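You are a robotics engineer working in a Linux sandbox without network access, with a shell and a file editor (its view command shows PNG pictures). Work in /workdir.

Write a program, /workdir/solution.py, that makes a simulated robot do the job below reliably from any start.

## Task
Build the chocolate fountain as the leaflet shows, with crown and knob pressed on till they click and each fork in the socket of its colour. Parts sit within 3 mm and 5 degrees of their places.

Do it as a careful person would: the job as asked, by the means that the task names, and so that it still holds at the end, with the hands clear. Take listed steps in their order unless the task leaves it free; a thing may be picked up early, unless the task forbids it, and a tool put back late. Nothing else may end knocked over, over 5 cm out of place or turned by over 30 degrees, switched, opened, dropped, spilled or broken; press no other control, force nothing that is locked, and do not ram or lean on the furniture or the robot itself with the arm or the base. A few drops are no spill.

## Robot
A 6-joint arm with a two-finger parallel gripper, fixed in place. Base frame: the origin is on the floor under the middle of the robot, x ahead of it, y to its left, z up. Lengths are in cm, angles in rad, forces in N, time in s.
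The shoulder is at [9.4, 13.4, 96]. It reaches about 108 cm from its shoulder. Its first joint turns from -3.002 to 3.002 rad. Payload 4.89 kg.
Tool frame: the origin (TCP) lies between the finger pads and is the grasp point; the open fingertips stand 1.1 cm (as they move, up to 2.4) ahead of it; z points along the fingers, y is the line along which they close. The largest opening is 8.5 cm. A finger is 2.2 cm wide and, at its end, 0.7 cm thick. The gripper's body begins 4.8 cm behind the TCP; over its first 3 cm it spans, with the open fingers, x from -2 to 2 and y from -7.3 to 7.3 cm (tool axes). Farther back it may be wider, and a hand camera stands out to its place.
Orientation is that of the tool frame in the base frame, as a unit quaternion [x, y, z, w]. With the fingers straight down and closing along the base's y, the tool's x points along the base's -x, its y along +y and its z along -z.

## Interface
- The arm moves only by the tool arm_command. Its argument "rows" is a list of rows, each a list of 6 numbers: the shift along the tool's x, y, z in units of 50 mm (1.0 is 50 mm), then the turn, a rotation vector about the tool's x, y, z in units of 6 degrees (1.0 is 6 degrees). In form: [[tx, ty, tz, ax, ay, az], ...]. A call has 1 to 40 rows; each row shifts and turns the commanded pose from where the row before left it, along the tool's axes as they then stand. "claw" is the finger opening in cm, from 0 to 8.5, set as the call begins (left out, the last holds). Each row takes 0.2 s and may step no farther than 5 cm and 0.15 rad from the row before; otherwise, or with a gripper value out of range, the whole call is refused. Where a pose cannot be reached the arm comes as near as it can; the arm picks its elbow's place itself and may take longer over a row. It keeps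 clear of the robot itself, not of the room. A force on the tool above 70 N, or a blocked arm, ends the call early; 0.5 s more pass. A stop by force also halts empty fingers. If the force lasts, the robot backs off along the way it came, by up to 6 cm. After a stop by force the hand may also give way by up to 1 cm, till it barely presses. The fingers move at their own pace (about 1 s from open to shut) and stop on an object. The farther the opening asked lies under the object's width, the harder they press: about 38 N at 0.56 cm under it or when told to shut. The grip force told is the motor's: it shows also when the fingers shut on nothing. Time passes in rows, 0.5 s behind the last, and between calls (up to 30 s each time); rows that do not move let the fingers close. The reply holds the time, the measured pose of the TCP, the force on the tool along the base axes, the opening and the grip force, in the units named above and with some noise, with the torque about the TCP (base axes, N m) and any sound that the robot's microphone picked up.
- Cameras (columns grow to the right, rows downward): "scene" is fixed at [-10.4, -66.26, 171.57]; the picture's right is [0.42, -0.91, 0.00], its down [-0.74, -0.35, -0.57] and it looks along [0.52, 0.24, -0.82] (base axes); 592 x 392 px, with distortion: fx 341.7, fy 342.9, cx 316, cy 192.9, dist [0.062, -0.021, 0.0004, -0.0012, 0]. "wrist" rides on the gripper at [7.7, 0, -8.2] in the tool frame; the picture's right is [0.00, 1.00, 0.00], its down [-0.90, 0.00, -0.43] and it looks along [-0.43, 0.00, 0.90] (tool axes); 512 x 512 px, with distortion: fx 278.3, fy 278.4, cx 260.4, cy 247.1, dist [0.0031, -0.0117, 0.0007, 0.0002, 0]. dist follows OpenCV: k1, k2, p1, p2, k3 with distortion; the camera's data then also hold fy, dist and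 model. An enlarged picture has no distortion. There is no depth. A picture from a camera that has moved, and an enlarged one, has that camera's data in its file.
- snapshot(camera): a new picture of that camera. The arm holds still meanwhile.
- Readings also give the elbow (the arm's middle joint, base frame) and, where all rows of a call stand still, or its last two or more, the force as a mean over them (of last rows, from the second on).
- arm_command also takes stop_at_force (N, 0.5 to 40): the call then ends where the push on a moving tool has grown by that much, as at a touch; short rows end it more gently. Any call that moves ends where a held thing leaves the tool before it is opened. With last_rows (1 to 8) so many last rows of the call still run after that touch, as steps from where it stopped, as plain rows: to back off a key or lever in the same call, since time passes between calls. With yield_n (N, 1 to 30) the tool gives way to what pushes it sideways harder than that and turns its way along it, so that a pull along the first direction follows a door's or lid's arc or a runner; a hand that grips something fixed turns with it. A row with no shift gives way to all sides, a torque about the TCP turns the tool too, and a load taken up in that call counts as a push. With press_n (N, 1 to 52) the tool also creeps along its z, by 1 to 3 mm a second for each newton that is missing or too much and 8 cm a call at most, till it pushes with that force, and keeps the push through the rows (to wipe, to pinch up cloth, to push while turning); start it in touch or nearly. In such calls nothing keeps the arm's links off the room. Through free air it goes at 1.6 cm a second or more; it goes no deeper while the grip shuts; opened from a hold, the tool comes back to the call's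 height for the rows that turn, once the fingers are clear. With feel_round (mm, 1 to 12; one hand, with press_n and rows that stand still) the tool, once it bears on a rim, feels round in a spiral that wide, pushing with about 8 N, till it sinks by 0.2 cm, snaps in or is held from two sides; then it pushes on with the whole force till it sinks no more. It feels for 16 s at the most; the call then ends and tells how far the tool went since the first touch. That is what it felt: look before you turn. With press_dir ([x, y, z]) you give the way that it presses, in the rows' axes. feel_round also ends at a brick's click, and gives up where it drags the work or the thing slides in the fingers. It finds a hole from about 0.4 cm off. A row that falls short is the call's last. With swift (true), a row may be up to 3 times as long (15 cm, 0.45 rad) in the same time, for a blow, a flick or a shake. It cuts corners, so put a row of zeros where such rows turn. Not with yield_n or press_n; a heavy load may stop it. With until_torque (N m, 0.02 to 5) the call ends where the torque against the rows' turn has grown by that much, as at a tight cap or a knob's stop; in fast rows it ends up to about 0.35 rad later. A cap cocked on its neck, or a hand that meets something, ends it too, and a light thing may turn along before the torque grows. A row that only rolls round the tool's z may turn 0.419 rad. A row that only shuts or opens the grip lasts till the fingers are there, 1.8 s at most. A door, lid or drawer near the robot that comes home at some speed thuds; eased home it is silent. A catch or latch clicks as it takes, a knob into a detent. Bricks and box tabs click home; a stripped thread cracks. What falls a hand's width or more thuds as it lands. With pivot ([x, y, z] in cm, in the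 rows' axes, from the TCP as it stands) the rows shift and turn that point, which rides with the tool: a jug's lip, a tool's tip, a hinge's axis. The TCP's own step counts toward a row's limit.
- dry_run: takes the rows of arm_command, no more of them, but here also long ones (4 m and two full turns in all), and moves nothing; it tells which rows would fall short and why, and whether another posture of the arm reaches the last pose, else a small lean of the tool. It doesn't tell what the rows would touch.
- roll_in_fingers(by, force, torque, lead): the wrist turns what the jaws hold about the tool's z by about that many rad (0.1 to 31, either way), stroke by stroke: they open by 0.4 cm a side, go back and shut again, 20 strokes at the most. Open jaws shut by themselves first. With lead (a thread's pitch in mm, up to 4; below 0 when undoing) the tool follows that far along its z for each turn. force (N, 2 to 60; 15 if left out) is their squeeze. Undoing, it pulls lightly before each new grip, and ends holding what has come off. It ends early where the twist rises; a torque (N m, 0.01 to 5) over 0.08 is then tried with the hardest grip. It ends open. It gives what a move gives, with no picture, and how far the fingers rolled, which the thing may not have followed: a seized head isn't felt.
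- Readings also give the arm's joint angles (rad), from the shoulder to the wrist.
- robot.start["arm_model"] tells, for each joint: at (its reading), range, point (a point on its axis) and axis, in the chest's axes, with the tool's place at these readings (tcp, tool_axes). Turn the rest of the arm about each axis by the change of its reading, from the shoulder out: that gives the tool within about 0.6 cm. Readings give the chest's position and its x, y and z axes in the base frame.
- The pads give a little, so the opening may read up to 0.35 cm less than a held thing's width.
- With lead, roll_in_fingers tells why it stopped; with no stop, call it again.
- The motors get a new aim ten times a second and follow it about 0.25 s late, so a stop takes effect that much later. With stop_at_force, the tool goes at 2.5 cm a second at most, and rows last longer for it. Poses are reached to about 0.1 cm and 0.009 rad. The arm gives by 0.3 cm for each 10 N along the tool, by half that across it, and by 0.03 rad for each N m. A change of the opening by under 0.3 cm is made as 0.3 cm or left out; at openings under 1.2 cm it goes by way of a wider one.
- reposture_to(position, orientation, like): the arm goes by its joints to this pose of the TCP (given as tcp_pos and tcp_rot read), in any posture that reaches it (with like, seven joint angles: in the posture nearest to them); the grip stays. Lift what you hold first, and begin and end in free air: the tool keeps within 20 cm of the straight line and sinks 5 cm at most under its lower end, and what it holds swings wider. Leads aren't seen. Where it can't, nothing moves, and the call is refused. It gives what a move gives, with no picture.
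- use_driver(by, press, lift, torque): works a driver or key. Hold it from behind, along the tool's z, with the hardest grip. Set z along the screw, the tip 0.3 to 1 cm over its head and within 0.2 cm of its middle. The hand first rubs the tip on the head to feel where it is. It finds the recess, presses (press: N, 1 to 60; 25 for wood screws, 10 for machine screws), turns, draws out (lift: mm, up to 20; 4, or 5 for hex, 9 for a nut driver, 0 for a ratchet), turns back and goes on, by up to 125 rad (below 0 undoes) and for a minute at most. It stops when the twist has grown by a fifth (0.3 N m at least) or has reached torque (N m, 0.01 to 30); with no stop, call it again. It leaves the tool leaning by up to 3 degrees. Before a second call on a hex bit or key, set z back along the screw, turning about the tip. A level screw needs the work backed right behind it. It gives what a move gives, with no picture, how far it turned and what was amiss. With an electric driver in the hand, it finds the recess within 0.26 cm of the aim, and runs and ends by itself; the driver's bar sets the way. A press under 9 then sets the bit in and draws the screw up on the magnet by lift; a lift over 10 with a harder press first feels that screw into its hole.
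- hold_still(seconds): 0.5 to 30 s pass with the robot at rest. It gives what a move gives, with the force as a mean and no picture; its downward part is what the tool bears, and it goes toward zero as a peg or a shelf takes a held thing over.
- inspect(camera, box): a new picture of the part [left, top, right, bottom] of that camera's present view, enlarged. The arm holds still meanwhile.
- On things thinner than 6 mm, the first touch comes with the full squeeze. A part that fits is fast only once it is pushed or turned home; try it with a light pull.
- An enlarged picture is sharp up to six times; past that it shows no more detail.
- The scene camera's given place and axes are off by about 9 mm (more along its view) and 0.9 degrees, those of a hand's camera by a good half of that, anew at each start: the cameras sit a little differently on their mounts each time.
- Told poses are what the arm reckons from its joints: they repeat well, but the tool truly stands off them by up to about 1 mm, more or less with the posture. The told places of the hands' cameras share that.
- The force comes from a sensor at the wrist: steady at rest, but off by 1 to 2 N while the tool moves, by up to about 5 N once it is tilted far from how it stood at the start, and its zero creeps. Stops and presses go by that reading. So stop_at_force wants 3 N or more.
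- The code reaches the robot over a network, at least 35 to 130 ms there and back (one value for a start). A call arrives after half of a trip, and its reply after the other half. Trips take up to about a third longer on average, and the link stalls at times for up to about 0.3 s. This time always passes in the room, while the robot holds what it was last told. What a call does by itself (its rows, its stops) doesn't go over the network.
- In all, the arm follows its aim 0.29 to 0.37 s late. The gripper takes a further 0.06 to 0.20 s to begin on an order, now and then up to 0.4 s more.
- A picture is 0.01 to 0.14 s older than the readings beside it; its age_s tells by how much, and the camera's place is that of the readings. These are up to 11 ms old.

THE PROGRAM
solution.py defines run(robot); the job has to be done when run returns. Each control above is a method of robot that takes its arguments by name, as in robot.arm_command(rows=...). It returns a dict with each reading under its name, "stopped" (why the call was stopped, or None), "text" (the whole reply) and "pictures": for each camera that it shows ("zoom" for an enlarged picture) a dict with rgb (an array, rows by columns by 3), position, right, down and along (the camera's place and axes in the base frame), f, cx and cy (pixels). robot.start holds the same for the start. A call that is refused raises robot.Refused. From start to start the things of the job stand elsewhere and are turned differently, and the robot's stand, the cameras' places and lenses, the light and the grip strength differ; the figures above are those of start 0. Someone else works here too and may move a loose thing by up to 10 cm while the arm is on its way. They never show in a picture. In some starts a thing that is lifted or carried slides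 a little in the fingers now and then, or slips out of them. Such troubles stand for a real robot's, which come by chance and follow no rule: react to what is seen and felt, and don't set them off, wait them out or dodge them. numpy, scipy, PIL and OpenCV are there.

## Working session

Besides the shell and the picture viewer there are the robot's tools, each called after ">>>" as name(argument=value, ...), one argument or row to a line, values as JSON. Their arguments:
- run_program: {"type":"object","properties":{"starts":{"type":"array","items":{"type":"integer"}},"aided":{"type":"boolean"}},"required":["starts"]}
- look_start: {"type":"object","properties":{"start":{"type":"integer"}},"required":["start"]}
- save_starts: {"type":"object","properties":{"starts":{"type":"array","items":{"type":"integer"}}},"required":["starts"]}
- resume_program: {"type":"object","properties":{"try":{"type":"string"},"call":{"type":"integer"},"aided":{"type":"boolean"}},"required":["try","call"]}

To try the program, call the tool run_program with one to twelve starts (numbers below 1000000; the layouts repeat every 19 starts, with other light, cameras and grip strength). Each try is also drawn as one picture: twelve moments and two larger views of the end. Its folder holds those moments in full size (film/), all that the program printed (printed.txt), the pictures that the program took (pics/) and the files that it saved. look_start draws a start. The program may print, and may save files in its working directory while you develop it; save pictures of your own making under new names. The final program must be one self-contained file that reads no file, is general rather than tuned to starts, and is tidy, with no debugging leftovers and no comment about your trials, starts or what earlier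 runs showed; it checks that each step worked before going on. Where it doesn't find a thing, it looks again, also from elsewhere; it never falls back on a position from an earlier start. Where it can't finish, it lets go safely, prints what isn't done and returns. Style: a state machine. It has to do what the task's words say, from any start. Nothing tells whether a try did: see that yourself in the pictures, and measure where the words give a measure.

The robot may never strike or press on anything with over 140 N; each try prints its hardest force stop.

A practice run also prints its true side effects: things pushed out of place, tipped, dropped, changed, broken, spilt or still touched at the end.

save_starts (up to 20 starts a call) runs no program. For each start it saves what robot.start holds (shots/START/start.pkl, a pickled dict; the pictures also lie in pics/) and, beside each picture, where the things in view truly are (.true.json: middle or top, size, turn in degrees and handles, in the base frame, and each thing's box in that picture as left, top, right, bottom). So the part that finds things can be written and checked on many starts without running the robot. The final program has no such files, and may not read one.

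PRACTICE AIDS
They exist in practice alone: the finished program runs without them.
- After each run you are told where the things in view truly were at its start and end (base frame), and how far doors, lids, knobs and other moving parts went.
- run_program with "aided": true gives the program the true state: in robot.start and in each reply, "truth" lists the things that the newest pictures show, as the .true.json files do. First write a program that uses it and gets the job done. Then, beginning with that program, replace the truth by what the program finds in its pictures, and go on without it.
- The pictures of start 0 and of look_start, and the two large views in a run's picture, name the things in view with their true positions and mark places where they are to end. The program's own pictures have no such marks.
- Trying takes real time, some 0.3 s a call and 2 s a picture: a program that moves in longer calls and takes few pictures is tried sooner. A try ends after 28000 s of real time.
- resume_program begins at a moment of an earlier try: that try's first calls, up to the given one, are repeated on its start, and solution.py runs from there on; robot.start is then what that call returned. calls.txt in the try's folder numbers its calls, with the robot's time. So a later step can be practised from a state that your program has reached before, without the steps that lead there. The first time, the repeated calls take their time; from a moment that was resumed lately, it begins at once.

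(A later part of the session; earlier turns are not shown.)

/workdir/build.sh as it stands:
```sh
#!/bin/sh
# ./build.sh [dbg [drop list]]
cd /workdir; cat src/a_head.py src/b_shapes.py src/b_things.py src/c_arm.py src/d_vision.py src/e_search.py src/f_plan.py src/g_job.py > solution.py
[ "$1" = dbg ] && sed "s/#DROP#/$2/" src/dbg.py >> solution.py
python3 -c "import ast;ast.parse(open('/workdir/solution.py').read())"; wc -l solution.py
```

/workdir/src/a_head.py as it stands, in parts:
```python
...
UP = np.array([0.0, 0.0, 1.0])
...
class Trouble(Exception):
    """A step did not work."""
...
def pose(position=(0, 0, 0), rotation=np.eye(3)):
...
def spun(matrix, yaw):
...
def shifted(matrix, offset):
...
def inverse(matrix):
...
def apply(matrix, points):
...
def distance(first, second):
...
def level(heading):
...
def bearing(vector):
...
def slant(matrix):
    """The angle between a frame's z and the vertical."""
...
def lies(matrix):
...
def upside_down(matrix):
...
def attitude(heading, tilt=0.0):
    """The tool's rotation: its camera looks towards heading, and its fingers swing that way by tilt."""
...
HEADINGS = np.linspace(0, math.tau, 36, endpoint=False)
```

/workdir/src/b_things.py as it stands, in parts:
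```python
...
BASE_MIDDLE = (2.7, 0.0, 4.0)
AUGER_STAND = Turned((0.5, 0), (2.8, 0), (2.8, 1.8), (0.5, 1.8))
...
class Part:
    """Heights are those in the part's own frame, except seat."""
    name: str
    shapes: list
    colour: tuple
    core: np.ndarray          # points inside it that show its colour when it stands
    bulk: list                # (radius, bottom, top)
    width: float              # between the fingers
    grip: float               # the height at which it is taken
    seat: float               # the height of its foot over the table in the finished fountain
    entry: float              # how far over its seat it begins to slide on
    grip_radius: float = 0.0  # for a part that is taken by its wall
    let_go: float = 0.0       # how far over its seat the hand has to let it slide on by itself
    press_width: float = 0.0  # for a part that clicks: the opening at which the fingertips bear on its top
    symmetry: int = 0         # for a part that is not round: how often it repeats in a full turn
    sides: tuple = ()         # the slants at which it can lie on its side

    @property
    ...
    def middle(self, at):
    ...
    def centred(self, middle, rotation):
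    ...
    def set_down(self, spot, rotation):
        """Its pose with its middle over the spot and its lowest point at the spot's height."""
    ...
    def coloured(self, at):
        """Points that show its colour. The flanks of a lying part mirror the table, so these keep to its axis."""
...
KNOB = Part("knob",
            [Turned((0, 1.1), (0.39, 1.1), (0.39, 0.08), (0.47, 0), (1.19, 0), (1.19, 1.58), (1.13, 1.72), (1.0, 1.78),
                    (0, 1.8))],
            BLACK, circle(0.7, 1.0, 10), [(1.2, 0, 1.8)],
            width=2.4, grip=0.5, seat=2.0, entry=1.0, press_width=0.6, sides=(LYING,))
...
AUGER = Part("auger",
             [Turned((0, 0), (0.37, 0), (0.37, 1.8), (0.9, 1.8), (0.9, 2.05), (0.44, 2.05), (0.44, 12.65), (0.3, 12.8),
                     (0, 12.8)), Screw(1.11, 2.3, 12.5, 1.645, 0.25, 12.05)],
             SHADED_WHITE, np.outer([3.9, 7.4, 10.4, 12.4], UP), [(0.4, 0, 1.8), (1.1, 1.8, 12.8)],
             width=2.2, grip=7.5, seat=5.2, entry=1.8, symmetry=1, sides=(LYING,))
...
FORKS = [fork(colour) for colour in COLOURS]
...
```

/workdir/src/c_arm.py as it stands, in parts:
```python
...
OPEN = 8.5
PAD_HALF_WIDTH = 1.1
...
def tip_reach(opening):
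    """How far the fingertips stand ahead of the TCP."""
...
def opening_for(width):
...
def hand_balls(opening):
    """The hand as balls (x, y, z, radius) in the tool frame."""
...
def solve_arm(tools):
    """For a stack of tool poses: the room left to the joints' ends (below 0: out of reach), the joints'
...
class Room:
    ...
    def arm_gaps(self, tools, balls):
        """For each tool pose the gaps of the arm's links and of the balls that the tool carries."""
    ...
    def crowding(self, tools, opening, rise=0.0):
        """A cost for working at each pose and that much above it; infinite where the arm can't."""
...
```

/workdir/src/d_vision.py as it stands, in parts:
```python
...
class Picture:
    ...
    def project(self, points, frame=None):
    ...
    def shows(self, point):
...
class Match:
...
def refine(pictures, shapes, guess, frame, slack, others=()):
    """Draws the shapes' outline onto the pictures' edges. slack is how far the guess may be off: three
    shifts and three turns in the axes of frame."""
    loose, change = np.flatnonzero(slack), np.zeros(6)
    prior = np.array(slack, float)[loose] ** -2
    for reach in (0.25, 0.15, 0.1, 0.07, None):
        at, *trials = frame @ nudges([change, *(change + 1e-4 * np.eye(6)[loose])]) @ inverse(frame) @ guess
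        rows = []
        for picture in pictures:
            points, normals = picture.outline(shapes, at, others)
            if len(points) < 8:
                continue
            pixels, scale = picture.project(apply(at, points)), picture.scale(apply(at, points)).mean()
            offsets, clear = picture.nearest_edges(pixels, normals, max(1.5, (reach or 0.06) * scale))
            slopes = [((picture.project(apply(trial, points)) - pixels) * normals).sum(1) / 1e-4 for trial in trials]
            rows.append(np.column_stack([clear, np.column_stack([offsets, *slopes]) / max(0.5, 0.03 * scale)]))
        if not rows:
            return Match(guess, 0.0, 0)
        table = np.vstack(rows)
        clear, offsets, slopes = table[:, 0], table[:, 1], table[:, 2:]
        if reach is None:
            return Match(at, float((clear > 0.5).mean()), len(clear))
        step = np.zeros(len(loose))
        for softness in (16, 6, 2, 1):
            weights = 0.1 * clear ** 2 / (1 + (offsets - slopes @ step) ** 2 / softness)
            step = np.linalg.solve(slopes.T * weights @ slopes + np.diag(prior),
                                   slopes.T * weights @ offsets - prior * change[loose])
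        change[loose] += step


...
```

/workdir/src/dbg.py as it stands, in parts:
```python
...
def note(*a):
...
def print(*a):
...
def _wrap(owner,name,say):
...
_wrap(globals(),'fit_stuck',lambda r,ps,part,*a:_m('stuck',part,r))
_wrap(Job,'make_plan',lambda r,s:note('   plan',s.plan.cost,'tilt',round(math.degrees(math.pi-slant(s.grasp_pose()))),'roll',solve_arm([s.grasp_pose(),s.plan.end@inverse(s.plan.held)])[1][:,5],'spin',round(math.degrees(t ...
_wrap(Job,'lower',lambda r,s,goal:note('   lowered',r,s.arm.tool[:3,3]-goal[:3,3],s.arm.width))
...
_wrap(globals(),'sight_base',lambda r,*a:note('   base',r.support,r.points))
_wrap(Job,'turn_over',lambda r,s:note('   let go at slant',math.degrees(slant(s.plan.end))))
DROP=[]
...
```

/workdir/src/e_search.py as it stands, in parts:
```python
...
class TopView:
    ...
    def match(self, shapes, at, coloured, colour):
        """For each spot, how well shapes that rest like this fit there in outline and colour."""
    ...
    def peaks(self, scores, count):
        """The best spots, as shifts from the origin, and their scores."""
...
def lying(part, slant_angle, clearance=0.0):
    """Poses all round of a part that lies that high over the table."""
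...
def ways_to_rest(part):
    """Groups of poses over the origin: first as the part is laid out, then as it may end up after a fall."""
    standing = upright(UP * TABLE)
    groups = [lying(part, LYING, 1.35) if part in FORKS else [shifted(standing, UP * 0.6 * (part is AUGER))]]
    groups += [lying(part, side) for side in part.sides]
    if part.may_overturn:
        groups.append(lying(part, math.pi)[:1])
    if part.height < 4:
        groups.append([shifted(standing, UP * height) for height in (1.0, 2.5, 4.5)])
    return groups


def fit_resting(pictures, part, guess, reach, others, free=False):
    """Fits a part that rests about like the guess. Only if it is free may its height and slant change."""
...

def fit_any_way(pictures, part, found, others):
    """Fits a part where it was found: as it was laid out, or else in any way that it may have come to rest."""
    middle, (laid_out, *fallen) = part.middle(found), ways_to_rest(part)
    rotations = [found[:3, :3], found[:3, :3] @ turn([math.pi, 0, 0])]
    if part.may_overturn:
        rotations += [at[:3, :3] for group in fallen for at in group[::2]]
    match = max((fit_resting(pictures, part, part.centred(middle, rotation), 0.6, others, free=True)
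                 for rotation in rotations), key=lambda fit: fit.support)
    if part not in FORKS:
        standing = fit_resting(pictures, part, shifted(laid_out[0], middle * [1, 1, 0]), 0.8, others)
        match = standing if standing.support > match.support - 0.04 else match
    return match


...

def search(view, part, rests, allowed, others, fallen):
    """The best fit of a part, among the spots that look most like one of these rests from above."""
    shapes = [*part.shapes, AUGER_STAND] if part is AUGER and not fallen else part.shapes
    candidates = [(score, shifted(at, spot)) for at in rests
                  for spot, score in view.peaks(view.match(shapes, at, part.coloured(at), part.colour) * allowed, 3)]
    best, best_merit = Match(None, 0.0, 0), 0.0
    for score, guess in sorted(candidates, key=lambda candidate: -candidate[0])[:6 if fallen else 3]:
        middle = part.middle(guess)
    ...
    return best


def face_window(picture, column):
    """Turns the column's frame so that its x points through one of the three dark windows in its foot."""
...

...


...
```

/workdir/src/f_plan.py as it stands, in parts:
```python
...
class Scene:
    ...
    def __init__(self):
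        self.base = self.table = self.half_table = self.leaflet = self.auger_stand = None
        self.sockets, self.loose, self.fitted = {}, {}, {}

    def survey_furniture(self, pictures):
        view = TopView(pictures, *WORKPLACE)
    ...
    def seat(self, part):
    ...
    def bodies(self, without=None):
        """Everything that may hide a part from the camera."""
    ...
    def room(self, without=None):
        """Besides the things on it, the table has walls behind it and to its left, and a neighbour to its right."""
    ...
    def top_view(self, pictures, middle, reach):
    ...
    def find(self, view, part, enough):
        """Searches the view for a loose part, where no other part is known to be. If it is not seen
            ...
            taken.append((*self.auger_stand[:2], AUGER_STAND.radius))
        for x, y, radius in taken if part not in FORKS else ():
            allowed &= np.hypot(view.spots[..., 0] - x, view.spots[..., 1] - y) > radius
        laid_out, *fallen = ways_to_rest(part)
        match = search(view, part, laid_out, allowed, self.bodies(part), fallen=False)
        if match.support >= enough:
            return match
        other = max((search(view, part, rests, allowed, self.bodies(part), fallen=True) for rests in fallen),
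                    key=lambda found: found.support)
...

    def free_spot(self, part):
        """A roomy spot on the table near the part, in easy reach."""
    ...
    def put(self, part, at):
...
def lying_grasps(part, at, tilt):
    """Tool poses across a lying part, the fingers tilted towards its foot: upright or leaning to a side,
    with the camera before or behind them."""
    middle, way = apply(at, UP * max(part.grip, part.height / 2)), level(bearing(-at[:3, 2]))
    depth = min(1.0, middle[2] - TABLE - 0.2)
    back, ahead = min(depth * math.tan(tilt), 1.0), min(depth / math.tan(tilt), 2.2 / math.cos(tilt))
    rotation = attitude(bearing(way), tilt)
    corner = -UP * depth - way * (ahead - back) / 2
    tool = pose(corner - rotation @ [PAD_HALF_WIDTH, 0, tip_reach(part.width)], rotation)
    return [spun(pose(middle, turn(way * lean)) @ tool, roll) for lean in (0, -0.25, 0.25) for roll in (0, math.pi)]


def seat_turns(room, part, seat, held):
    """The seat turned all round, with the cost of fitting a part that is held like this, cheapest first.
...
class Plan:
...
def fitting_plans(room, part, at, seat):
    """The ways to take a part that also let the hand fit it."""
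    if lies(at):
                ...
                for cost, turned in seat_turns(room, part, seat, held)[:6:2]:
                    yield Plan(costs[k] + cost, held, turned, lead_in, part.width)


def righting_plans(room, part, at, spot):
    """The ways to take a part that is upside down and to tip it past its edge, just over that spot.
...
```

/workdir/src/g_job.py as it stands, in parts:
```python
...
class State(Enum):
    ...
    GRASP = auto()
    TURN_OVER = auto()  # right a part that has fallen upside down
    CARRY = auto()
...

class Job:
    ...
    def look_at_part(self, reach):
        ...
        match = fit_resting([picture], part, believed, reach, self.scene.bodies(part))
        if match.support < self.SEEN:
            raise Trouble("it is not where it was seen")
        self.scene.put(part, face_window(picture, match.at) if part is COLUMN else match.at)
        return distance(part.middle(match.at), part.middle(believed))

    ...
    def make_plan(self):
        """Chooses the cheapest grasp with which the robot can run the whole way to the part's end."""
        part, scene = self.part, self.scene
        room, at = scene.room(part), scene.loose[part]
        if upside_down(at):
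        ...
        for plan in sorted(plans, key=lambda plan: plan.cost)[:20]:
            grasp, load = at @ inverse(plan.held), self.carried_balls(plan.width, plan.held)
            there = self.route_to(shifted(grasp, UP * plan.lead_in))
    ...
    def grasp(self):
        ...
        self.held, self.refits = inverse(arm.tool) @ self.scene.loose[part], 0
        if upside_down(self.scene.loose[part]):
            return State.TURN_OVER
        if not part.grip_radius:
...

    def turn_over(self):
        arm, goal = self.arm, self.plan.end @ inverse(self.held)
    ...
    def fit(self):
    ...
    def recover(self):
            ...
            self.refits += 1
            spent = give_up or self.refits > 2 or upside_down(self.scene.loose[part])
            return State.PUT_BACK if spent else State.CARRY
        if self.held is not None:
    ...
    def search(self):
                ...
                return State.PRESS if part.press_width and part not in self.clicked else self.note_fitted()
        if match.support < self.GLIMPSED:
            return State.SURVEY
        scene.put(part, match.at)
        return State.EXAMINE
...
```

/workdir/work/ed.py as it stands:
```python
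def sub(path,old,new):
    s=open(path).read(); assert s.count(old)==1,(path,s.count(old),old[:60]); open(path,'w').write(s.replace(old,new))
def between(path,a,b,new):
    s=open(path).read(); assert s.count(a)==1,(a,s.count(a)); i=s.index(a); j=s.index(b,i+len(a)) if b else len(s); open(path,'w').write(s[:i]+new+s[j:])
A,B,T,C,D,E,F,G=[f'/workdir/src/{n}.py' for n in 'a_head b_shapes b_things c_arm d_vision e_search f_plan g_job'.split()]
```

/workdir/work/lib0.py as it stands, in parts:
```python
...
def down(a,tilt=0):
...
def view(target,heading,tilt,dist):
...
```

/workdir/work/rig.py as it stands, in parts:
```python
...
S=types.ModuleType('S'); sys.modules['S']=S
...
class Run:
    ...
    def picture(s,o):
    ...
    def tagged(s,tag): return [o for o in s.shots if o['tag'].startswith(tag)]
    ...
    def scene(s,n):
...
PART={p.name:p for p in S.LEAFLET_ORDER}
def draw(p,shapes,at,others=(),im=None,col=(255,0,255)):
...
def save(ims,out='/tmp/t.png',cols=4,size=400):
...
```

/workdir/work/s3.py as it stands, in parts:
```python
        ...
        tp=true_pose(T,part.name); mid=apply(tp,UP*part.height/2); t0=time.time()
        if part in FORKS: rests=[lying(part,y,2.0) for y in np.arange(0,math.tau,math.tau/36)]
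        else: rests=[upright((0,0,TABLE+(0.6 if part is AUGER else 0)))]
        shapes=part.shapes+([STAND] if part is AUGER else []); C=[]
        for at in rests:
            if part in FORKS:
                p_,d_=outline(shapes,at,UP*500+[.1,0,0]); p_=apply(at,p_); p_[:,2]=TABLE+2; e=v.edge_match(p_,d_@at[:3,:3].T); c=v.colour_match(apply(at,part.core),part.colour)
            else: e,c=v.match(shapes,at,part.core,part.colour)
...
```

View /tmp/t.png

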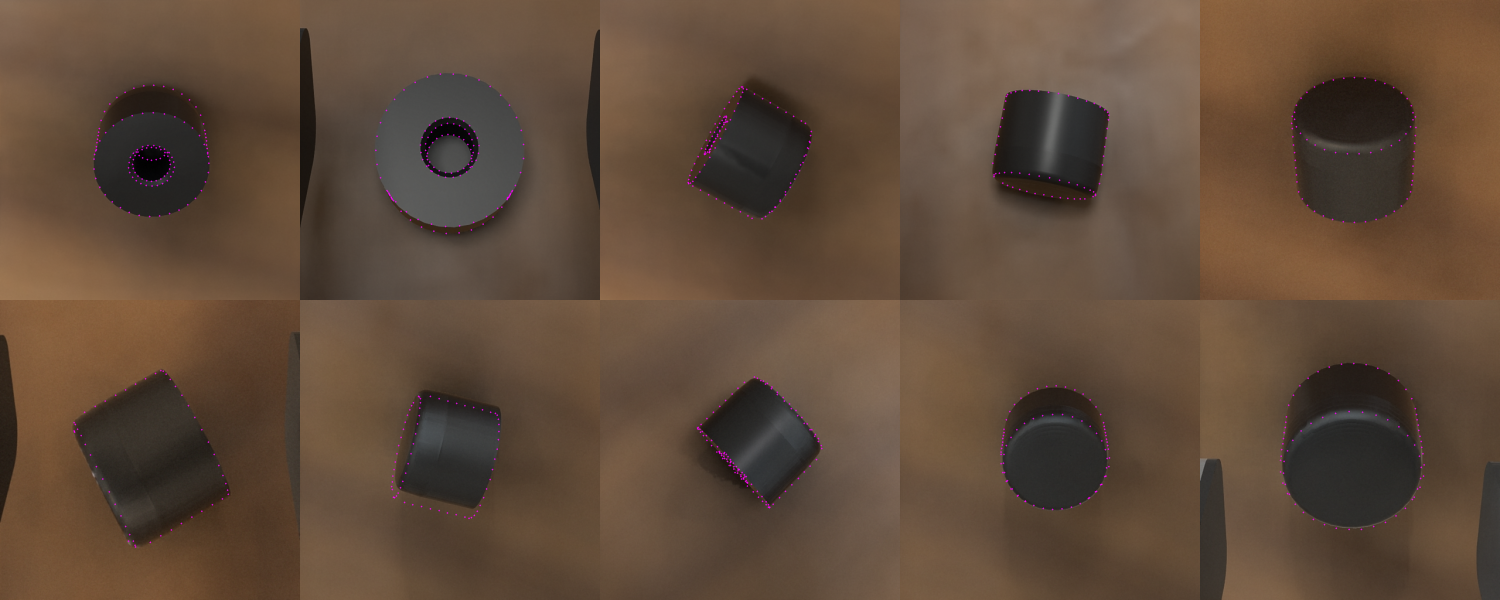

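```bash
cd /workdir; ./build.sh dbg "DROP=[('knob',12,1.2),('column',8,0.7),('green fork',12,0.5),('red fork',6,0.0)]"
```

```text
1749 solution.py
```

>>> run_program(
  starts=[48,51,54,55],
  aided=true,
)

```text
start 48: the program ran to its end; ended at 431 s after 252 calls; force stops 0; side effects: none; picture: runs/020_start48/film.png
truly, at the start (base frame, cm): fountain base middle [56.4, -48.2, 77.5], turned -129.0 degrees; fountain basin middle [79.5, -35.2, 75.7], turned -137.0 degrees; auger middle [30.1, -47.8, 81.0], turned -138.0 degrees; fountain column middle [44.7, -30.7, 81.1], turned 13.0 degrees; large tier middle [45.5, -68.6, 75.2], turned 145.0 degrees; medium tier middle [91.3, -20.5, 75.2], turned -59.0 degrees; small tier middle [107.7, -15.8, 75.2], turned 64.0 degrees; green dipping fork middle [69.9, -19.6, 76.0], turned -165.0 degrees; red dipping fork middle [66.0, -20.7, 76.0], turned -165.0 degrees; blue dipping fork middle [62.2, -21.7, 76.0], turned -165.0 degrees; yellow dipping fork middle [58.2, -22.7, 76.0], turned -165.0 degrees; fountain crown middle [86.2, 1.0, 75.1], turned -118.0 degrees; speed knob middle [79.8, -13.5, 74.9], turned 40.0 degrees; fork rest middle [64.1, -21.4, 74.9], turned -165.0 degrees
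truly, at the end (base frame, cm): fountain base middle [56.4, -48.2, 77.5], turned -129.0 degrees; fountain basin middle [58.5, -49.9, 80.2], turned -157.0 degrees; auger middle [58.5, -49.9, 85.6], turned -136.0 degrees; fountain column middle [48.2, -36.5, 77.3], turned 40.0 degrees; large tier middle [45.5, -68.6, 75.2], turned 145.0 degrees; medium tier middle [91.3, -20.5, 75.2], turned -59.0 degrees; green dipping fork middle [69.9, -19.6, 76.0], turned -165.0 degrees; red dipping fork middle [66.0, -20.7, 76.0], turned -165.0 degrees; blue dipping fork middle [62.2, -21.7, 76.0], turned -165.0 degrees; yellow dipping fork middle [58.2, -22.7, 76.0], turned -165.0 degrees; fountain crown middle [86.2, 1.0, 75.1], turned -118.0 degrees; speed knob middle [50.3, -43.3, 76.9], turned -67.0 degrees; auger stand middle [30.1, -47.8, 75.2], turned -138.0 degrees
[49] knob, carry: TEST DROP
[179] column, carry: TEST DROP
[249] The column is nowhere to be seen.
[252] Not done: column, large tier, medium tier, small tier, crown, blue fork, green fork, yellow fork, red fork.

start 51: the program ran to its end; ended at 523 s after 310 calls; force stops 0; side effects: none; picture: runs/020_start51/film.png
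truly, at the start (base frame, cm): fountain base middle [35.8, -52.5, 77.5], turned 53.0 degrees; fountain basin middle [62.0, -44.8, 75.7], turned -54.0 degrees; auger middle [16.6, -58.3, 81.0], turned -113.0 degrees; fountain column middle [20.7, -74.1, 81.1], turned 85.0 degrees; large tier middle [40.0, -80.7, 75.2], turned -40.0 degrees; medium tier middle [83.1, -31.1, 75.2], turned -19.0 degrees; small tier middle [90.5, -18.4, 75.2], turned -27.0 degrees; green dipping fork middle [60.0, -21.8, 76.0], turned -162.0 degrees; red dipping fork middle [56.2, -23.0, 76.0], turned -162.0 degrees; blue dipping fork middle [52.4, -24.2, 76.0], turned -162.0 degrees; yellow dipping fork middle [48.5, -25.5, 76.0], turned -162.0 degrees; fountain crown middle [75.3, -11.5, 75.1], turned -143.0 degrees; speed knob middle [72.2, -17.3, 74.9], turned 55.0 degrees; fork rest middle [54.3, -23.8, 74.9], turned -162.0 degrees
truly, at the end (base frame, cm): fountain base middle [35.8, -52.5, 77.5], turned 53.0 degrees; fountain basin middle [62.0, -44.8, 75.7], turned -54.0 degrees; auger middle [16.6, -58.3, 81.0], turned -113.0 degrees; fountain column middle [20.7, -74.1, 81.1], turned 85.0 degrees; large tier middle [40.0, -80.7, 75.2], turned -40.0 degrees; medium tier middle [83.1, -31.1, 75.2], turned -19.0 degrees; small tier middle [90.5, -18.4, 75.2], turned -27.0 degrees; green dipping fork middle [60.0, -21.8, 76.0], turned -162.0 degrees; red dipping fork middle [56.2, -23.0, 76.0], turned -162.0 degrees; blue dipping fork middle [52.4, -24.2, 76.0], turned -162.0 degrees; yellow dipping fork middle [48.5, -25.5, 76.0], turned -162.0 degrees; fountain crown middle [75.3, -11.5, 75.1], turned -143.0 degrees; speed knob middle [83.5, -24.2, 75.2], turned -142.0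 degrees; fork rest middle [54.3, -23.8, 74.9], turned -162.0 degrees
[50] knob, carry: TEST DROP
[75] knob, approach: there is no way to take it
[98] knob, approach: there is no way to take it
[121] knob, approach: there is no way to take it
[144] knob, approach: there is no way to take it
[167] knob, approach: there is no way to take it
[190] knob, approach: there is no way to take it
[213] knob, approach: there is no way to take it
[236] knob, approach: there is no way to take it
[259] knob, approach: there is no way to take it
[282] knob, approach: there is no way to take it
[305] knob, approach: there is no way to take it
[310] Not done: knob, basin, auger, column, large tier, medium tier, small tier, crown, blue fork, green fork, yellow fork, red fork.

start 54: the program ran to its end; ended at 499 s after 309 calls; force stops 0; side effects: none; picture: runs/020_start54/film.png
truly, at the start (base frame, cm): fountain base middle [55.0, -59.2, 77.5], turned 34.0 degrees; fountain basin middle [74.0, -39.0, 75.7], turned -136.0 degrees; auger middle [33.5, -51.8, 81.0], turned -97.0 degrees; fountain column middle [19.3, -64.9, 81.1], turned 80.0 degrees; large tier middle [48.4, -84.4, 75.2], turned -22.0 degrees; medium tier middle [100.7, -39.7, 75.2], turned 169.0 degrees; small tier middle [73.0, -13.1, 75.2], turned 151.0 degrees; green dipping fork middle [63.8, -19.3, 76.0], turned -128.0 degrees; red dipping fork middle [61.3, -22.4, 76.0], turned -128.0 degrees; blue dipping fork middle [58.8, -25.6, 76.0], turned -128.0 degrees; yellow dipping fork middle [56.3, -28.8, 76.0], turned -128.0 degrees; fountain crown middle [88.6, -14.3, 75.1], turned -43.0 degrees; speed knob middle [41.9, -34.8, 74.9], turned -173.0 degrees; fork rest middle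 [60.2, -24.2, 74.9], turned -128.0 degrees
truly, at the end (base frame, cm): fountain base middle [55.0, -59.2, 77.5], turned 34.0 degrees; fountain basin middle [74.0, -39.0, 75.7], turned -136.0 degrees; auger middle [33.5, -51.8, 81.0], turned -97.0 degrees; fountain column middle [19.3, -64.9, 81.1], turned 80.0 degrees; large tier middle [48.4, -84.4, 75.2], turned -22.0 degrees; medium tier middle [100.7, -39.7, 75.2], turned 169.0 degrees; small tier middle [73.0, -13.1, 75.2], turned 151.0 degrees; green dipping fork middle [63.8, -19.3, 76.0], turned -128.0 degrees; red dipping fork middle [61.3, -22.4, 76.0], turned -128.0 degrees; blue dipping fork middle [58.8, -25.6, 76.0], turned -128.0 degrees; yellow dipping fork middle [56.3, -28.8, 76.0], turned -128.0 degrees; fountain crown middle [88.6, -14.3, 75.1], turned -43.0 degrees; speed knob middle [66.9, -45.5, 74.9], turned 105.0 degrees; auger stand middle [33.5, -51.8, 75.2], turned -97.0 degrees
[49] knob, carry: TEST DROP
[74] knob, approach: there is no way to take it
[97] knob, approach: there is no way to take it
[120] knob, approach: there is no way to take it
[143] knob, approach: there is no way to take it
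[166] knob, approach: there is no way to take it
[189] knob, approach: there is no way to take it
[212] knob, approach: there is no way to take it
[235] knob, approach: there is no way to take it
[258] knob, approach: there is no way to take it
[281] knob, approach: there is no way to take it
[304] knob, approach: there is no way to take it
[309] Not done: knob, basin, auger, column, large tier, medium tier, small tier, crown, blue fork, green fork, yellow fork, red fork.

start 55: the program ran to its end; ended at 572 s after 310 calls; force stops 0; side effects: none; picture: runs/020_start55/film.png
truly, at the start (base frame, cm): fountain base middle [54.8, -51.1, 77.5], turned 11.0 degrees; fountain basin middle [79.8, -34.4, 75.7], turned -134.0 degrees; auger middle [29.8, -62.5, 81.0], turned -146.0 degrees; fountain column middle [24.4, -68.4, 81.1], turned -105.0 degrees; large tier middle [40.9, -76.7, 75.2], turned 106.0 degrees; medium tier middle [93.9, -14.9, 75.2], turned -37.0 degrees; small tier middle [79.0, -7.9, 75.2], turned 114.0 degrees; green dipping fork middle [67.4, -13.4, 76.0], turned -135.0 degrees; red dipping fork middle [64.6, -16.3, 76.0], turned -135.0 degrees; blue dipping fork middle [61.8, -19.1, 76.0], turned -135.0 degrees; yellow dipping fork middle [58.9, -22.1, 76.0], turned -135.0 degrees; fountain crown middle [103.4, -34.9, 75.1], turned 172.0 degrees; speed knob middle [83.9, -0.9, 74.9], turned -127.0 degrees; fork rest middle [63.3, -17.9, 74.9], turned -135.0 degrees
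truly, at the end (base frame, cm): fountain base middle [54.8, -51.1, 77.5], turned 11.0 degrees; fountain basin middle [79.8, -34.4, 75.7], turned -134.0 degrees; auger middle [29.8, -62.5, 81.0], turned -146.0 degrees; fountain column middle [24.4, -68.4, 81.1], turned -105.0 degrees; large tier middle [40.9, -76.7, 75.2], turned 106.0 degrees; medium tier middle [93.9, -14.9, 75.2], turned -37.0 degrees; small tier middle [79.0, -7.9, 75.2], turned 114.0 degrees; green dipping fork middle [67.4, -13.4, 76.0], turned -135.0 degrees; red dipping fork middle [64.6, -16.3, 76.0], turned -135.0 degrees; blue dipping fork middle [61.8, -19.1, 76.0], turned -135.0 degrees; yellow dipping fork middle [58.9, -22.1, 76.0], turned -135.0 degrees; fountain crown middle [103.4, -34.9, 75.1], turned 172.0 degrees; speed knob middle [94.8, 2.1, 75.2], turned 151.0 degrees
[50] knob, carry: TEST DROP
[75] knob, approach: there is no way to take it
[98] knob, approach: there is no way to take it
[121] knob, approach: there is no way to take it
[144] knob, approach: there is no way to take it
[167] knob, approach: there is no way to take it
[190] knob, approach: there is no way to take it
[213] knob, approach: there is no way to take it
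[236] knob, approach: there is no way to take it
[259] knob, approach: there is no way to take it
[282] knob, approach: there is no way to take it
[305] knob, approach: there is no way to take it
[310] Not done: knob, basin, auger, column, large tier, medium tier, small tier, crown, blue fork, green fork, yellow fork, red fork.
```

```bash
cd /workdir; for s in 48 51 54 55; do echo == $s; grep -E "examined|plan |let go|test drop|lowered" runs/020_start$s/log.txt | cut -c1-140 | head -$([ $s = 48 ] && echo 24 || echo 4); done;  tac runs/020_start48/log.txt | sed '/test drop/q' | tac | cut -c1-140 | grep -E "search .*column" | head -6
```

```text
== 48
[32 42s]    plan 28.78 tilt 0 roll [-0.01, 0.57] spin 150
[36 65s]    plan 28.77 tilt 0 roll [-0.01, 0.57] spin 150
[49 87s]    test drop 12 -1.2
[74 121s]    examined knob 0.98 285 [72.78, -11.49, 74.9] 0.0 err [0.08, 0.01, 0.0] tilt 0
[75 121s]    plan 29.04 tilt 0 roll [-0.37, 0.57] spin 130
[79 132s]    plan 29.04 tilt 0 roll [-0.54, 0.57] spin 120
[96 162s]    lowered True [0.12, 0.01, 0.14] 2.41
[109 186s]    plan 0.81 tilt 0 roll [0.01, 0.02] spin -160
[113 192s]    plan 0.81 tilt 0 roll [0.01, 0.02] spin -160
[130 215s]    lowered True [0.04, 0.01, -0.05] 0.23
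[135 220s]    plan 0.15 tilt 0 roll [0.04, -0.26] spin 0
[139 227s]    plan 0.14 tilt 0 roll [0.04, 0.25] spin 0
[156 254s]    lowered True [0.01, -0.02, -0.06] 2.2
[161 259s]    plan 13.65 tilt 0 roll [0.28, -0.09] spin -120
[165 264s]    plan 13.65 tilt 0 roll [-0.07, 0.28] spin -120
[179 288s]    test drop 8 0.7
== 51
[32 41s]    plan 29.31 tilt 0 roll [-1.33, 0.31] spin -100
[36 67s]    plan 29.33 tilt 0 roll [-1.33, 0.31] spin -100
[50 90s]    test drop 12 -1.2
[75 126s]    examined knob 0.87 315 [83.52, -24.19, 75.15] 85.9 err [0.02, 0.01, -0.05] tilt 86
== 54
[32 38s]    plan 28.89 tilt 0 roll [0.01, 0.81] spin 10
[36 61s]    plan 28.89 tilt 0 roll [0.0, 0.81] spin 10
[49 82s]    test drop 12 1.2
[74 116s]    examined knob 0.75 20 [59.04, -57.8, 75.44] 84.8 err [-7.86, -12.3, 0.54] tilt 180
== 55
[32 42s]    plan 29.03 tilt 0 roll [-0.54, -0.54] spin 30
[36 66s]    plan 29.01 tilt 0 roll [-0.36, -0.54] spin 40
[50 88s]    test drop 12 -1.2
[75 124s]    examined knob 0.9 305 [94.84, 1.88, 75.24] 89.6 err [0.04, -0.22, 0.04] tilt 89
[192 307s]    search column 0.3 979 [53.37, -48.22, 81.1] 0.0 err [5.17, -11.72, 3.8] tilt 81
[192 307s]    search fallen column 0.42 1033 [48.53, -35.83, 75.57] 92.7 err [0.33, 0.67, -1.73] tilt 81
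[211 332s]    search column 0.34 392 [67.79, 2.82, 81.1] 0.0 err [19.59, 39.32, 3.8] tilt 81
[211 332s]    search fallen column 0.42 390 [72.94, 7.9, 75.61] 100.8 err [24.74, 44.4, -1.69] tilt 81
[230 369s]    search column 0.33 392 [72.33, 8.42, 81.1] 0.0 err [24.13, 44.92, 3.8] tilt 81
[230 369s]    search fallen column 0.4 367 [78.28, 13.71, 75.99] 75.3 err [30.08, 50.21, -1.31] tilt 81
```

```bash
cd /workdir; sed -n '/test drop/,$p' runs/020_start54/log.txt | cut -c1-140 | head -10; cat > /tmp/a.py <<'E'
import sys,time; sys.path.insert(0,'work')
from rig import *
part=PART['knob']
for run in('020_start51','020_start55'):
    R=Run(run); sc=R.scene(75); at=sc.loose[part]; room=sc.room(part); seat=sc.seat(part)
    for tilt in np.arange(0.05,1.2,0.22):
        g=S.lying_grasps(part,at,tilt); c=room.crowding(g,3.9,4.1)
        print(round(tilt,2),np.round(c),[len(S.seat_turns(room,part,seat,S.inverse(x)@at)) for x in g])
    g=S.lying_grasps(part,at,0.6)[1]; held=S.inverse(g)@at
    tools=[S.spun(seat,y)@S.inverse(held) for y in S.HEADINGS]
    G=room.arm_gaps(tools,S.hand_balls(3.9)); print(np.round(G.min(1),1),G.argmin(1),np.round(S.solve_arm(tools)[0],1))
R=Run('020_start54'); ims=[R.picture(o).rgb for o in R.tagged('search knob')[:2]]
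R=Run('020_start48'); ims+=[R.picture(o).rgb for o in R.tagged('search column')[:1]]
save(ims,cols=3,size=512)
E
python3 /tmp/a.py
```

```text
[49 82s]    test drop 12 1.2
[49 82s] !! knob, carry: TEST DROP
[49 82s] RECOVER KNOB cpu 21
[52 87s] SEARCH KNOB cpu 21
[62 98s]    search knob 0.22 131 [64.58, -58.12, 74.9] 0.0 err [-2.32, -12.62, 0.0] tilt 180
[62 98s]    search fallen knob 0.71 17 [59.51, -58.44, 76.33] 100.7 err [-7.39, -12.94, 1.43] tilt 180
[62 98s]    search fallen knob 0.22 115 [64.91, -57.91, 74.98] 166.3 err [-1.99, -12.41, 0.08] tilt 180
[62 98s]    search fallen knob 0.49 201 [52.87, -56.23, 80.35] 9.2 err [-14.03, -10.73, 5.45] tilt 180
[62 98s] EXAMINE KNOB cpu 23
[74 116s]    examined knob 0.75 20 [59.04, -57.8, 75.44] 84.8 err [-7.86, -12.3, 0.54] tilt 180
0.05 [inf inf inf inf inf inf] [0, 0, 0, 0, 0, 0]
0.27 [inf inf inf inf inf inf] [0, 0, 0, 0, 0, 0]
0.49 [inf inf 14. 15. inf inf] [0, 0, 0, 0, 0, 0]
0.71 [inf inf inf 17. inf inf] [0, 0, 0, 0, 0, 0]
0.93 [inf inf inf 24. inf inf] [0, 0, 0, 0, 0, 0]
1.15 [inf inf inf inf inf inf] [0, 0, 0, 0, 0, 0]
[-3.6 -3.6 -3.6 -2.1 -1.7 -1.3 -1.  -0.8 -0.7 -0.3 -0.3 -0.9 -1.4 -1.7
 -1.2 -0.4 -0.3 -0.3 -0.3 -0.3 -0.3 -0.4 -1.2 -1.7 -1.4 -1.1 -0.5 -0.3
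 -0.7 -0.8 -1.  -1.3 -1.7 -2.  -3.6 -3.6] [17 17 17 17 27 28 37 37 38 23 23 39 38 38 38 38 23 34 23 23 34 27 27 27
 27 17 17 23 27 26 26 39 38 17 17 17] [ 0.4  0.4  0.4  0.3  0.3  0.3  0.4  0.4  0.4  0.4  0.3  0.2  0.1 -0.
 -0.1 -0.1 -0.1  0.   0.1  0.2  0.3  0.5  0.6  0.5  0.4  0.4  0.4  0.4
  0.5  0.6  0.7  0.7  0.6  0.6  0.6  0.5]
0.05 [ 1. inf  2. inf inf inf] [0, 0, 0, 0, 0, 0]
0.27 [1. 2. 2. 2. 3. 6.] [0, 0, 0, 0, 0, 0]
0.49 [1. 1. 2. 2. 2. 2.] [0, 0, 0, 0, 0, 0]
0.71 [1. 1. 2. 2. 2. 2.] [0, 0, 0, 0, 0, 0]
0.93 [inf  2. inf  4. inf  4.] [0, 0, 0, 0, 0, 0]
1.15 [inf inf inf inf inf inf] [0, 0, 0, 0, 0, 0]
[-4.5 -4.5 -3.8 -2.1 -2.  -2.  -1.1 -0.9 -0.8 -0.3 -0.3 -0.9 -1.5 -1.7
 -1.1 -0.3 -0.3 -0.3 -0.3 -0.3 -0.3 -1.2 -1.5 -1.7 -1.5 -0.9 -0.3 -0.3
 -0.8 -0.9 -1.  -2.  -2.  -2.1 -3.8 -4.5] [17 17 17 17 17 17 37 38 38 23 23 39 39 38 38 38 23 23 23 23 23 15 15 27
 28 28 23 23 27 27 26 17 17 17 17 17] [ 0.9  0.9  0.8  0.8  0.7  0.6  0.5  0.4  0.3  0.3  0.3  0.4  0.4  0.5
  0.2 -0.3 -0.5 -0.6 -0.7 -0.8 -0.8 -0.8 -0.8 -0.7 -0.6 -0.5 -0.4  0.
  0.4  0.4  0.3  0.3  0.4  0.5  0.6  0.7]
```

View /tmp/t.png

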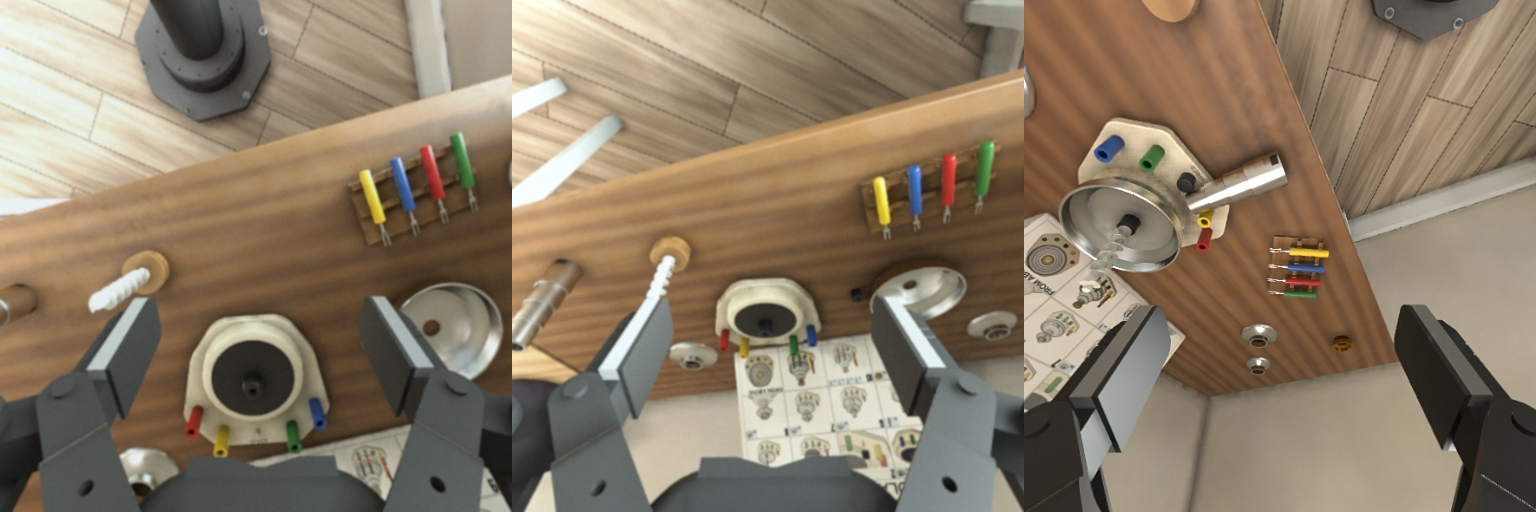

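```bash
cd /workdir; cat > /tmp/e.py <<'E'
import sys; sys.path.insert(0,'work')
from ed import *
sub(D,"return Match(at, float((clear > 0.5).mean()), len(clear))","return Match(at, float((clear > 0.5).sum() / max(len(clear), 40)), len(clear))")
sub(E,"groups += [lying(part, side) for side in part.sides]","groups += [lying(part, side, 0.6) for side in part.sides]")
sub(F,'''    corner = -UP * depth - way * (ahead - back) / 2
''','''    over_foot = height - 0.3 - 2 * PAD_HALF_WIDTH * math.cos(tilt)
    corner = -UP * depth + way * min((back - ahead) / 2, over_foot)
''')
sub(F,"    middle, way = apply(at, UP * max(part.grip, part.height / 2)), level(bearing(-at[:3, 2]))\n","    height = max(part.grip, part.height / 2)\n    middle, way = apply(at, UP * height), level(bearing(-at[:3, 2]))\n")
sub(F,"    width: float      # between the fingers\n","    width: float      # between the fingers\n    fits: bool        # whether that pose is its seat\n")
sub(F,"turned, lead_in, part.width)","turned, lead_in, part.width, fits=True)")
between(F,"def righting_plans",None,'''def set_down_plan(room, part, held, rotations, spot, cost, lead_in, width):
    """The plan that sets a part down on the spot in the handiest of these rotations."""
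    ends = [part.set_down(spot, rotation) for rotation in rotations]
    costs = room.crowding(ends @ inverse(held), opening_for(width), 6)
    return Plan(cost + costs.min(), held, ends[costs.argmin()], lead_in, width, fits=False)


def moving_plans(room, part, at, spot):
    """The ways to take a part that lies awkwardly and to lay it down on that spot."""
    grasps = [grasp for tilt in (0.05, 0.3, 0.6, 0.9) for grasp in lying_grasps(part, at, tilt)]
    lead_in, rotations = part.radius + 1.9, [down[:3, :3] for down in lying(part, part.sides[0])]
    for grasp, cost in zip(grasps, room.crowding(grasps, opening_for(part.width), lead_in + 1)):
        if np.isfinite(cost):
            yield set_down_plan(room, part, inverse(grasp) @ at, rotations, spot, cost, lead_in, part.width)


def righting_plans(room, part, at, spot):
    """The ways to take a part that is upside down and to tip it past its edge, just over that spot.
    One that is too wide for the fingers is taken between its bore and its rim."""
    inner = -part.radius if 2 * part.radius < OPEN - 0.8 else part.shapes[0].section[:, 0].min()
    width, lead_in, spot = part.radius - inner, part.height + 0.8, spot + UP * 1.5 * (part is not KNOB)
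    corner = np.array([-PAD_HALF_WIDTH, -(part.radius + inner) / 2, tip_reach(width)])
    rotations = [attitude(heading, -0.9) for heading in HEADINGS]
    grasps = [pose(apply(at, UP * (part.height - 0.3)) - rotation @ corner, rotation) for rotation in rotations]
    costs = room.crowding(grasps, opening_for(width), lead_in + 1)
    for k in np.argsort(costs)[:9:3]:
        held = inverse(grasps[k]) @ at
        for tilt in np.arange(0.56, 1.4, 0.07):
            rotations = [attitude(heading, tilt) @ held[:3, :3] for heading in HEADINGS]
            yield set_down_plan(room, part, held, rotations, spot, costs[k] + 100 * (1.4 - tilt), lead_in, width)


def plans_for(scene, part):
    """The ways to handle a loose part, best first."""
    room, at = scene.room(part), scene.loose[part]
    if upside_down(at):
        kinds = [righting_plans(room, part, at, scene.free_spot(part))]
    else:
        kinds = [fitting_plans(room, part, at, scene.seat(part))]
        if lies(at) and part.sides:
            kinds.append(moving_plans(room, part, at, scene.free_spot(part)))
    for plans in kinds:
        yield from sorted((plan for plan in plans if np.isfinite(plan.cost)), key=lambda plan: plan.cost)[:20]
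''')
between(G,"        part, scene = self.part, self.scene\n        room, at = scene.room(part)","            grasp, load =",'''        room, at = self.scene.room(self.part), self.scene.loose[self.part]
        for plan in plans_for(self.scene, self.part):
''')
sub(G,"        if upside_down(self.scene.loose[part]):\n            return State.TURN_OVER","        if not self.plan.fits:\n            return State.SET_DOWN")
sub(G,"    def turn_over(self):","    def set_down(self):")
sub(G,"    TURN_OVER = auto()  # right a part that has fallen upside down","    SET_DOWN = auto()   # put a fallen part into a pose from which it can be fitted")
sub(G,"or upside_down(self.scene.loose[part])\n","or not self.plan.fits\n")
sub(G,'''        if match.support < self.GLIMPSED:
            return State.SURVEY
        scene.put''','''        if match.support < self.SEEN:
            return State.SURVEY
        scene.put''')
sub(G,'''        if match.support < self.SEEN:
            raise Trouble("it is not where it was seen")
        scene.put(part, match.at)
        return State.APPROACH''','''        if match.support < self.GLIMPSED + 0.04:
            scene.mistaken[part] = part.middle(scene.loose.pop(part))
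            raise Trouble("it is not where it was seen")
        scene.put(part, match.at)
        return State.APPROACH''')
sub(F,"        self.sockets, self.loose, self.fitted = {}, {}, {}\n","        self.sockets, self.loose, self.fitted = {}, {}, {}\n        self.mistaken = {}  # for a part, the spot that its next search leaves out\n")
sub(F,'''        for x, y, radius in taken if part not in FORKS else ():
''','''        if part in FORKS:
            taken.clear()
        if part in self.mistaken:
            taken.append((*self.mistaken.pop(part)[:2], 3.0))
        for x, y, radius in taken:
''')
sub('src/dbg.py',"_wrap(Job,'turn_over'","_wrap(Job,'set_down'")
sub('src/dbg.py',"note('   plan',s.plan.cost,","note('   plan',s.plan.fits,s.plan.cost,")
E
python3 /tmp/e.py; cat > /tmp/a.py <<'E'
import sys,time,itertools; sys.path.insert(0,'work')
from rig import *
def show(sc,part):
    t=time.time(); P=list(S.plans_for(sc,part)); at=sc.loose[part]
    print(len(P),sum(p.fits for p in P),[(p.fits,round(p.cost),round(180-math.degrees(S.slant(at@S.inverse(p.held))))) for p in P[:2]+P[-1:]],round(time.time()-t,1))
for run in('020_start51','020_start55'): show(Run(run).scene(75),PART['knob'])
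R=Run('020_start48'); sc=R.scene(190); part=PART['column']; del sc.loose[part]
for sh,reach in ((R.tagged('search column')[:3],24),(R.tagged('survey column')[:6],40)):
    t=time.time(); m=sc.find(sc.top_view([R.picture(o) for o in sh],(55,-33),reach),part,0.85); print(m.support,part.middle(m.at),math.degrees(S.slant(m.at)),time.time()-t)
    sc.loose[part]=m.at; show(sc,part); del sc.loose[part]
E
python3 /tmp/a.py
```

```text
33 20 [(True, 34, 34), (True, 37, 34), (False, 37, 53)] 0.7
38 20 [(True, 51, 47), (True, 51, 41), (False, 19, 15)] 0.6
0.41544117647058826 [ 54.73970433 -45.89049911  75.67254494] 95.47680208712875 3.0872232913970947
0 0 [] 0.0
0.5154185022026432 [ 59.06218546 -49.92834512  76.00244439] 108.30174421249293 2.9300007820129395
0 0 [] 0.0
```

```bash
cd /workdir; cat > /tmp/a.py <<'E'
import sys,time,itertools; sys.path.insert(0,'work')
from rig import *
R=Run('020_start48'); sc=R.scene(190); part=PART['column']; del sc.loose[part]
ps=[R.picture(o) for o in R.tagged('search column')[:3]]
v=sc.top_view(ps,(50,-35),24)
C=[(round(s,3),np.round(spot[:2],1).tolist(),k*10,S.shifted(at,spot)) for k,at in enumerate(S.ways_to_rest(part)[1]) for spot,s in v.peaks(v.match(part.shapes,at,part.coloured(at),part.colour),3)]
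C.sort(key=lambda c:-c[0])
for c in C[:12]: print(c[:3])
ims=[]
for c in [c for c in C if S.distance(c[1],(48.2,-36.5))<3][:3]:
    m=S.fit_resting(ps,part,c[3],0.8,sc.bodies(part),free=True); print(c[:3],m.support,part.middle(m.at),math.degrees(S.slant(m.at)),math.degrees(S.bearing(m.at[:3,2])))
    for p in ps:
        u,w=p.project(np.array([48.2,-36.5,77.3])).astype(int); ims.append(draw(p,part.shapes,m.at,sc.bodies(part))[max(w-80,0):w+80,max(u-80,0):u+80])
save(ims[:6],cols=6,size=260)
E
python3 /tmp/a.py
```

```text
(0.167, [48.5, -38.2], 120)
(0.158, [51.5, -49.0], 320)
(0.157, [49.8, -43.0], 210)
(0.155, [54.0, -45.5], 320)
(0.154, [60.5, -51.2], 10)
(0.153, [53.5, -47.8], 10)
(0.151, [58.2, -46.5], 220)
(0.151, [60.0, -51.2], 300)
(0.15, [48.5, -46.2], 240)
(0.147, [56.8, -54.0], 310)
(0.144, [47.5, -45.8], 230)
(0.143, [63.0, -52.8], 160)
(0.167, [48.5, -38.2], 120) 0.3090601185436071 [ 47.66214963 -38.54130034  76.48183783] 82.53207891828316 124.81980176001929
(0.141, [48.2, -35.5], 320) 0.4354995150339476 [ 48.02034842 -36.20503813  76.8116777 ] 92.41678445553363 -42.356594613322095
(0.132, [47.2, -37.0], 300) 0.3854059609455293 [ 47.74035423 -36.99082848  77.62402276] 80.27830056882493 -56.011018672409534
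```

View /tmp/t.png

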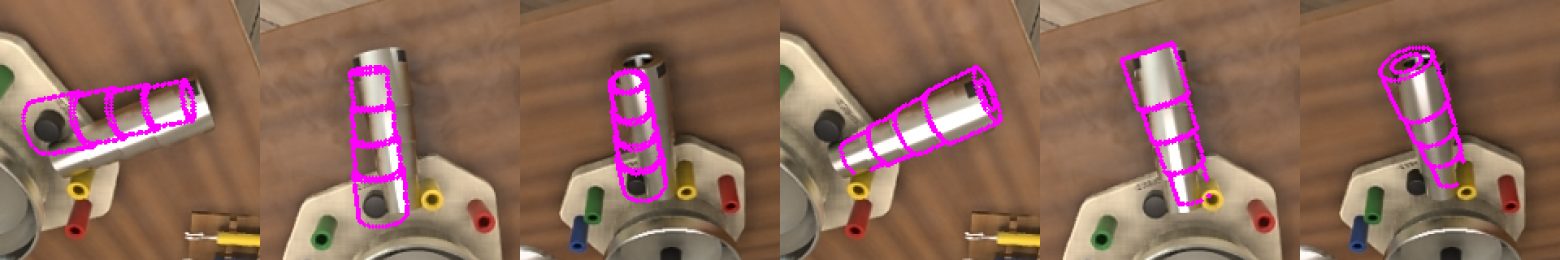

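```bash
cd /workdir; cat > /tmp/e.py <<'E'
import sys; sys.path.insert(0,'work')
from ed import *
between(E,"def search(view","def face_window",'''def search(view, part, rests, regions, others, fallen):
    """The best fit of a part, among the spots of each region that look most like one of these rests from above."""
    shapes = [*part.shapes, AUGER_STAND] if part is AUGER and not fallen else part.shapes
    maps = [view.match(shapes, at, part.coloured(at), part.colour) for at in rests]
    best, best_merit = Match(None, 0.0, 0), 0.0
    for region in regions:
        candidates = [(score, shifted(at, spot)) for at, scores in zip(rests, maps)
                      for spot, score in view.peaks(scores * region, 3)]
        for score, guess in sorted(candidates, key=lambda candidate: -candidate[0])[:5 if fallen else 3]:
            middle = part.middle(guess)
            pictures = sorted((picture for picture in view.pictures if picture.shows(middle)),
                              key=lambda picture: distance(picture.eye, middle))[:3]
            if pictures and score > best_merit:
                match = fit_fallen(pictures, part, guess, others) if fallen else fit_resting(pictures, part, guess, 0.4, others)
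                if score * match.support > best_merit:
                    best, best_merit = match, score * match.support
    return best


''')
sub(E,"def fit_any_way(",'''def fit_fallen(pictures, part, guess, others):
    """Fits a part freely, and again from the result for as long as that gains."""
    best = Match(guess, 0.0, 0)
    for _ in range(1 if part.may_overturn else 4):
        match = fit_resting(pictures, part, best.at, 0.8, others, free=True)
        if match.support < best.support + 0.02:
            break
        best = match
    return best


def fit_any_way(''')
sub(E,'''    match = max((fit_resting(pictures, part, part.centred(middle, rotation), 0.6, others, free=True)
                 for rotation in rotations), key=lambda fit: fit.support)''','''    match = max((fit_fallen(pictures, part, part.centred(middle, rotation), others) for rotation in rotations),
                key=lambda fit: fit.support)''')
sub(F,"laid_out, allowed, self.bodies(part), fallen=False)","laid_out, [allowed], self.bodies(part), fallen=False)")
sub(F,"        other = max((search(view, part, rests, allowed, self","        on_base = np.linalg.norm(view.spots - apply(self.base, BASE_MIDDLE), axis=-1) < 13\n        regions = [allowed & ~on_base, allowed & on_base]\n        other = max((search(view, part, rests, regions, self")
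E
python3 /tmp/e.py; cat > /tmp/a.py <<'E'
import sys,time,itertools; sys.path.insert(0,'work')
from rig import *
def show(sc,part):
    t=time.time(); P=list(S.plans_for(sc,part)); at=sc.loose[part]
    print(len(P),sum(p.fits for p in P),[(p.fits,round(p.cost),round(180-math.degrees(S.slant(at@S.inverse(p.held))))) for p in P[:2]+P[-1:]],round(time.time()-t,1))
for run,n in (('020_start48',190),('019_start48',200)):
  R=Run(run); sc=R.scene(n); part=PART['column']; del sc.loose[part]
  for sh,reach in ((R.tagged('search column')[:3],24),(R.tagged('survey column')[:6],40),(R.tagged('survey column')[6:12],40)):
    t=time.time(); m=sc.find(sc.top_view([R.picture(o) for o in sh],(55,-33),reach),part,0.85); print(m.support,part.middle(m.at),math.degrees(S.slant(m.at)),time.time()-t)
    sc.loose[part]=m.at; show(sc,part); del sc.loose[part]
E
python3 /tmp/a.py
```

```text
0.5147058823529411 [ 61.0747942  -51.04319895  76.24038938] 71.41659389515645 10.690206289291382
0 0 [] 0.0
0.7456140350877193 [ 59.7814342  -49.41901534  76.41218497] 86.54998469534996 8.148438692092896
0 0 [] 0.0
0.7787610619469026 [ 59.85052602 -50.20707792  75.60366094] 85.37926438251733 10.440166711807251
0 0 [] 0.0
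0.5788479697828139 [ 53.61254818 -29.86679858  76.0755534 ] 95.04598013997655 9.432452917098999
31 20 [(True, 14, 34), (True, 19, 28), (False, 20, 52)] 0.4
0.529331514324693 [ 53.67978767 -29.82161165  75.87107254] 94.96473325404214 7.792344570159912
31 20 [(True, 15, 34), (True, 20, 28), (False, 24, 52)] 0.4
0.5496558505408063 [ 53.57483873 -29.77340039  76.28488688] 94.83838505345224 11.58862853050232
33 20 [(True, 12, 34), (True, 18, 28), (False, 18, 53)] 0.4
```

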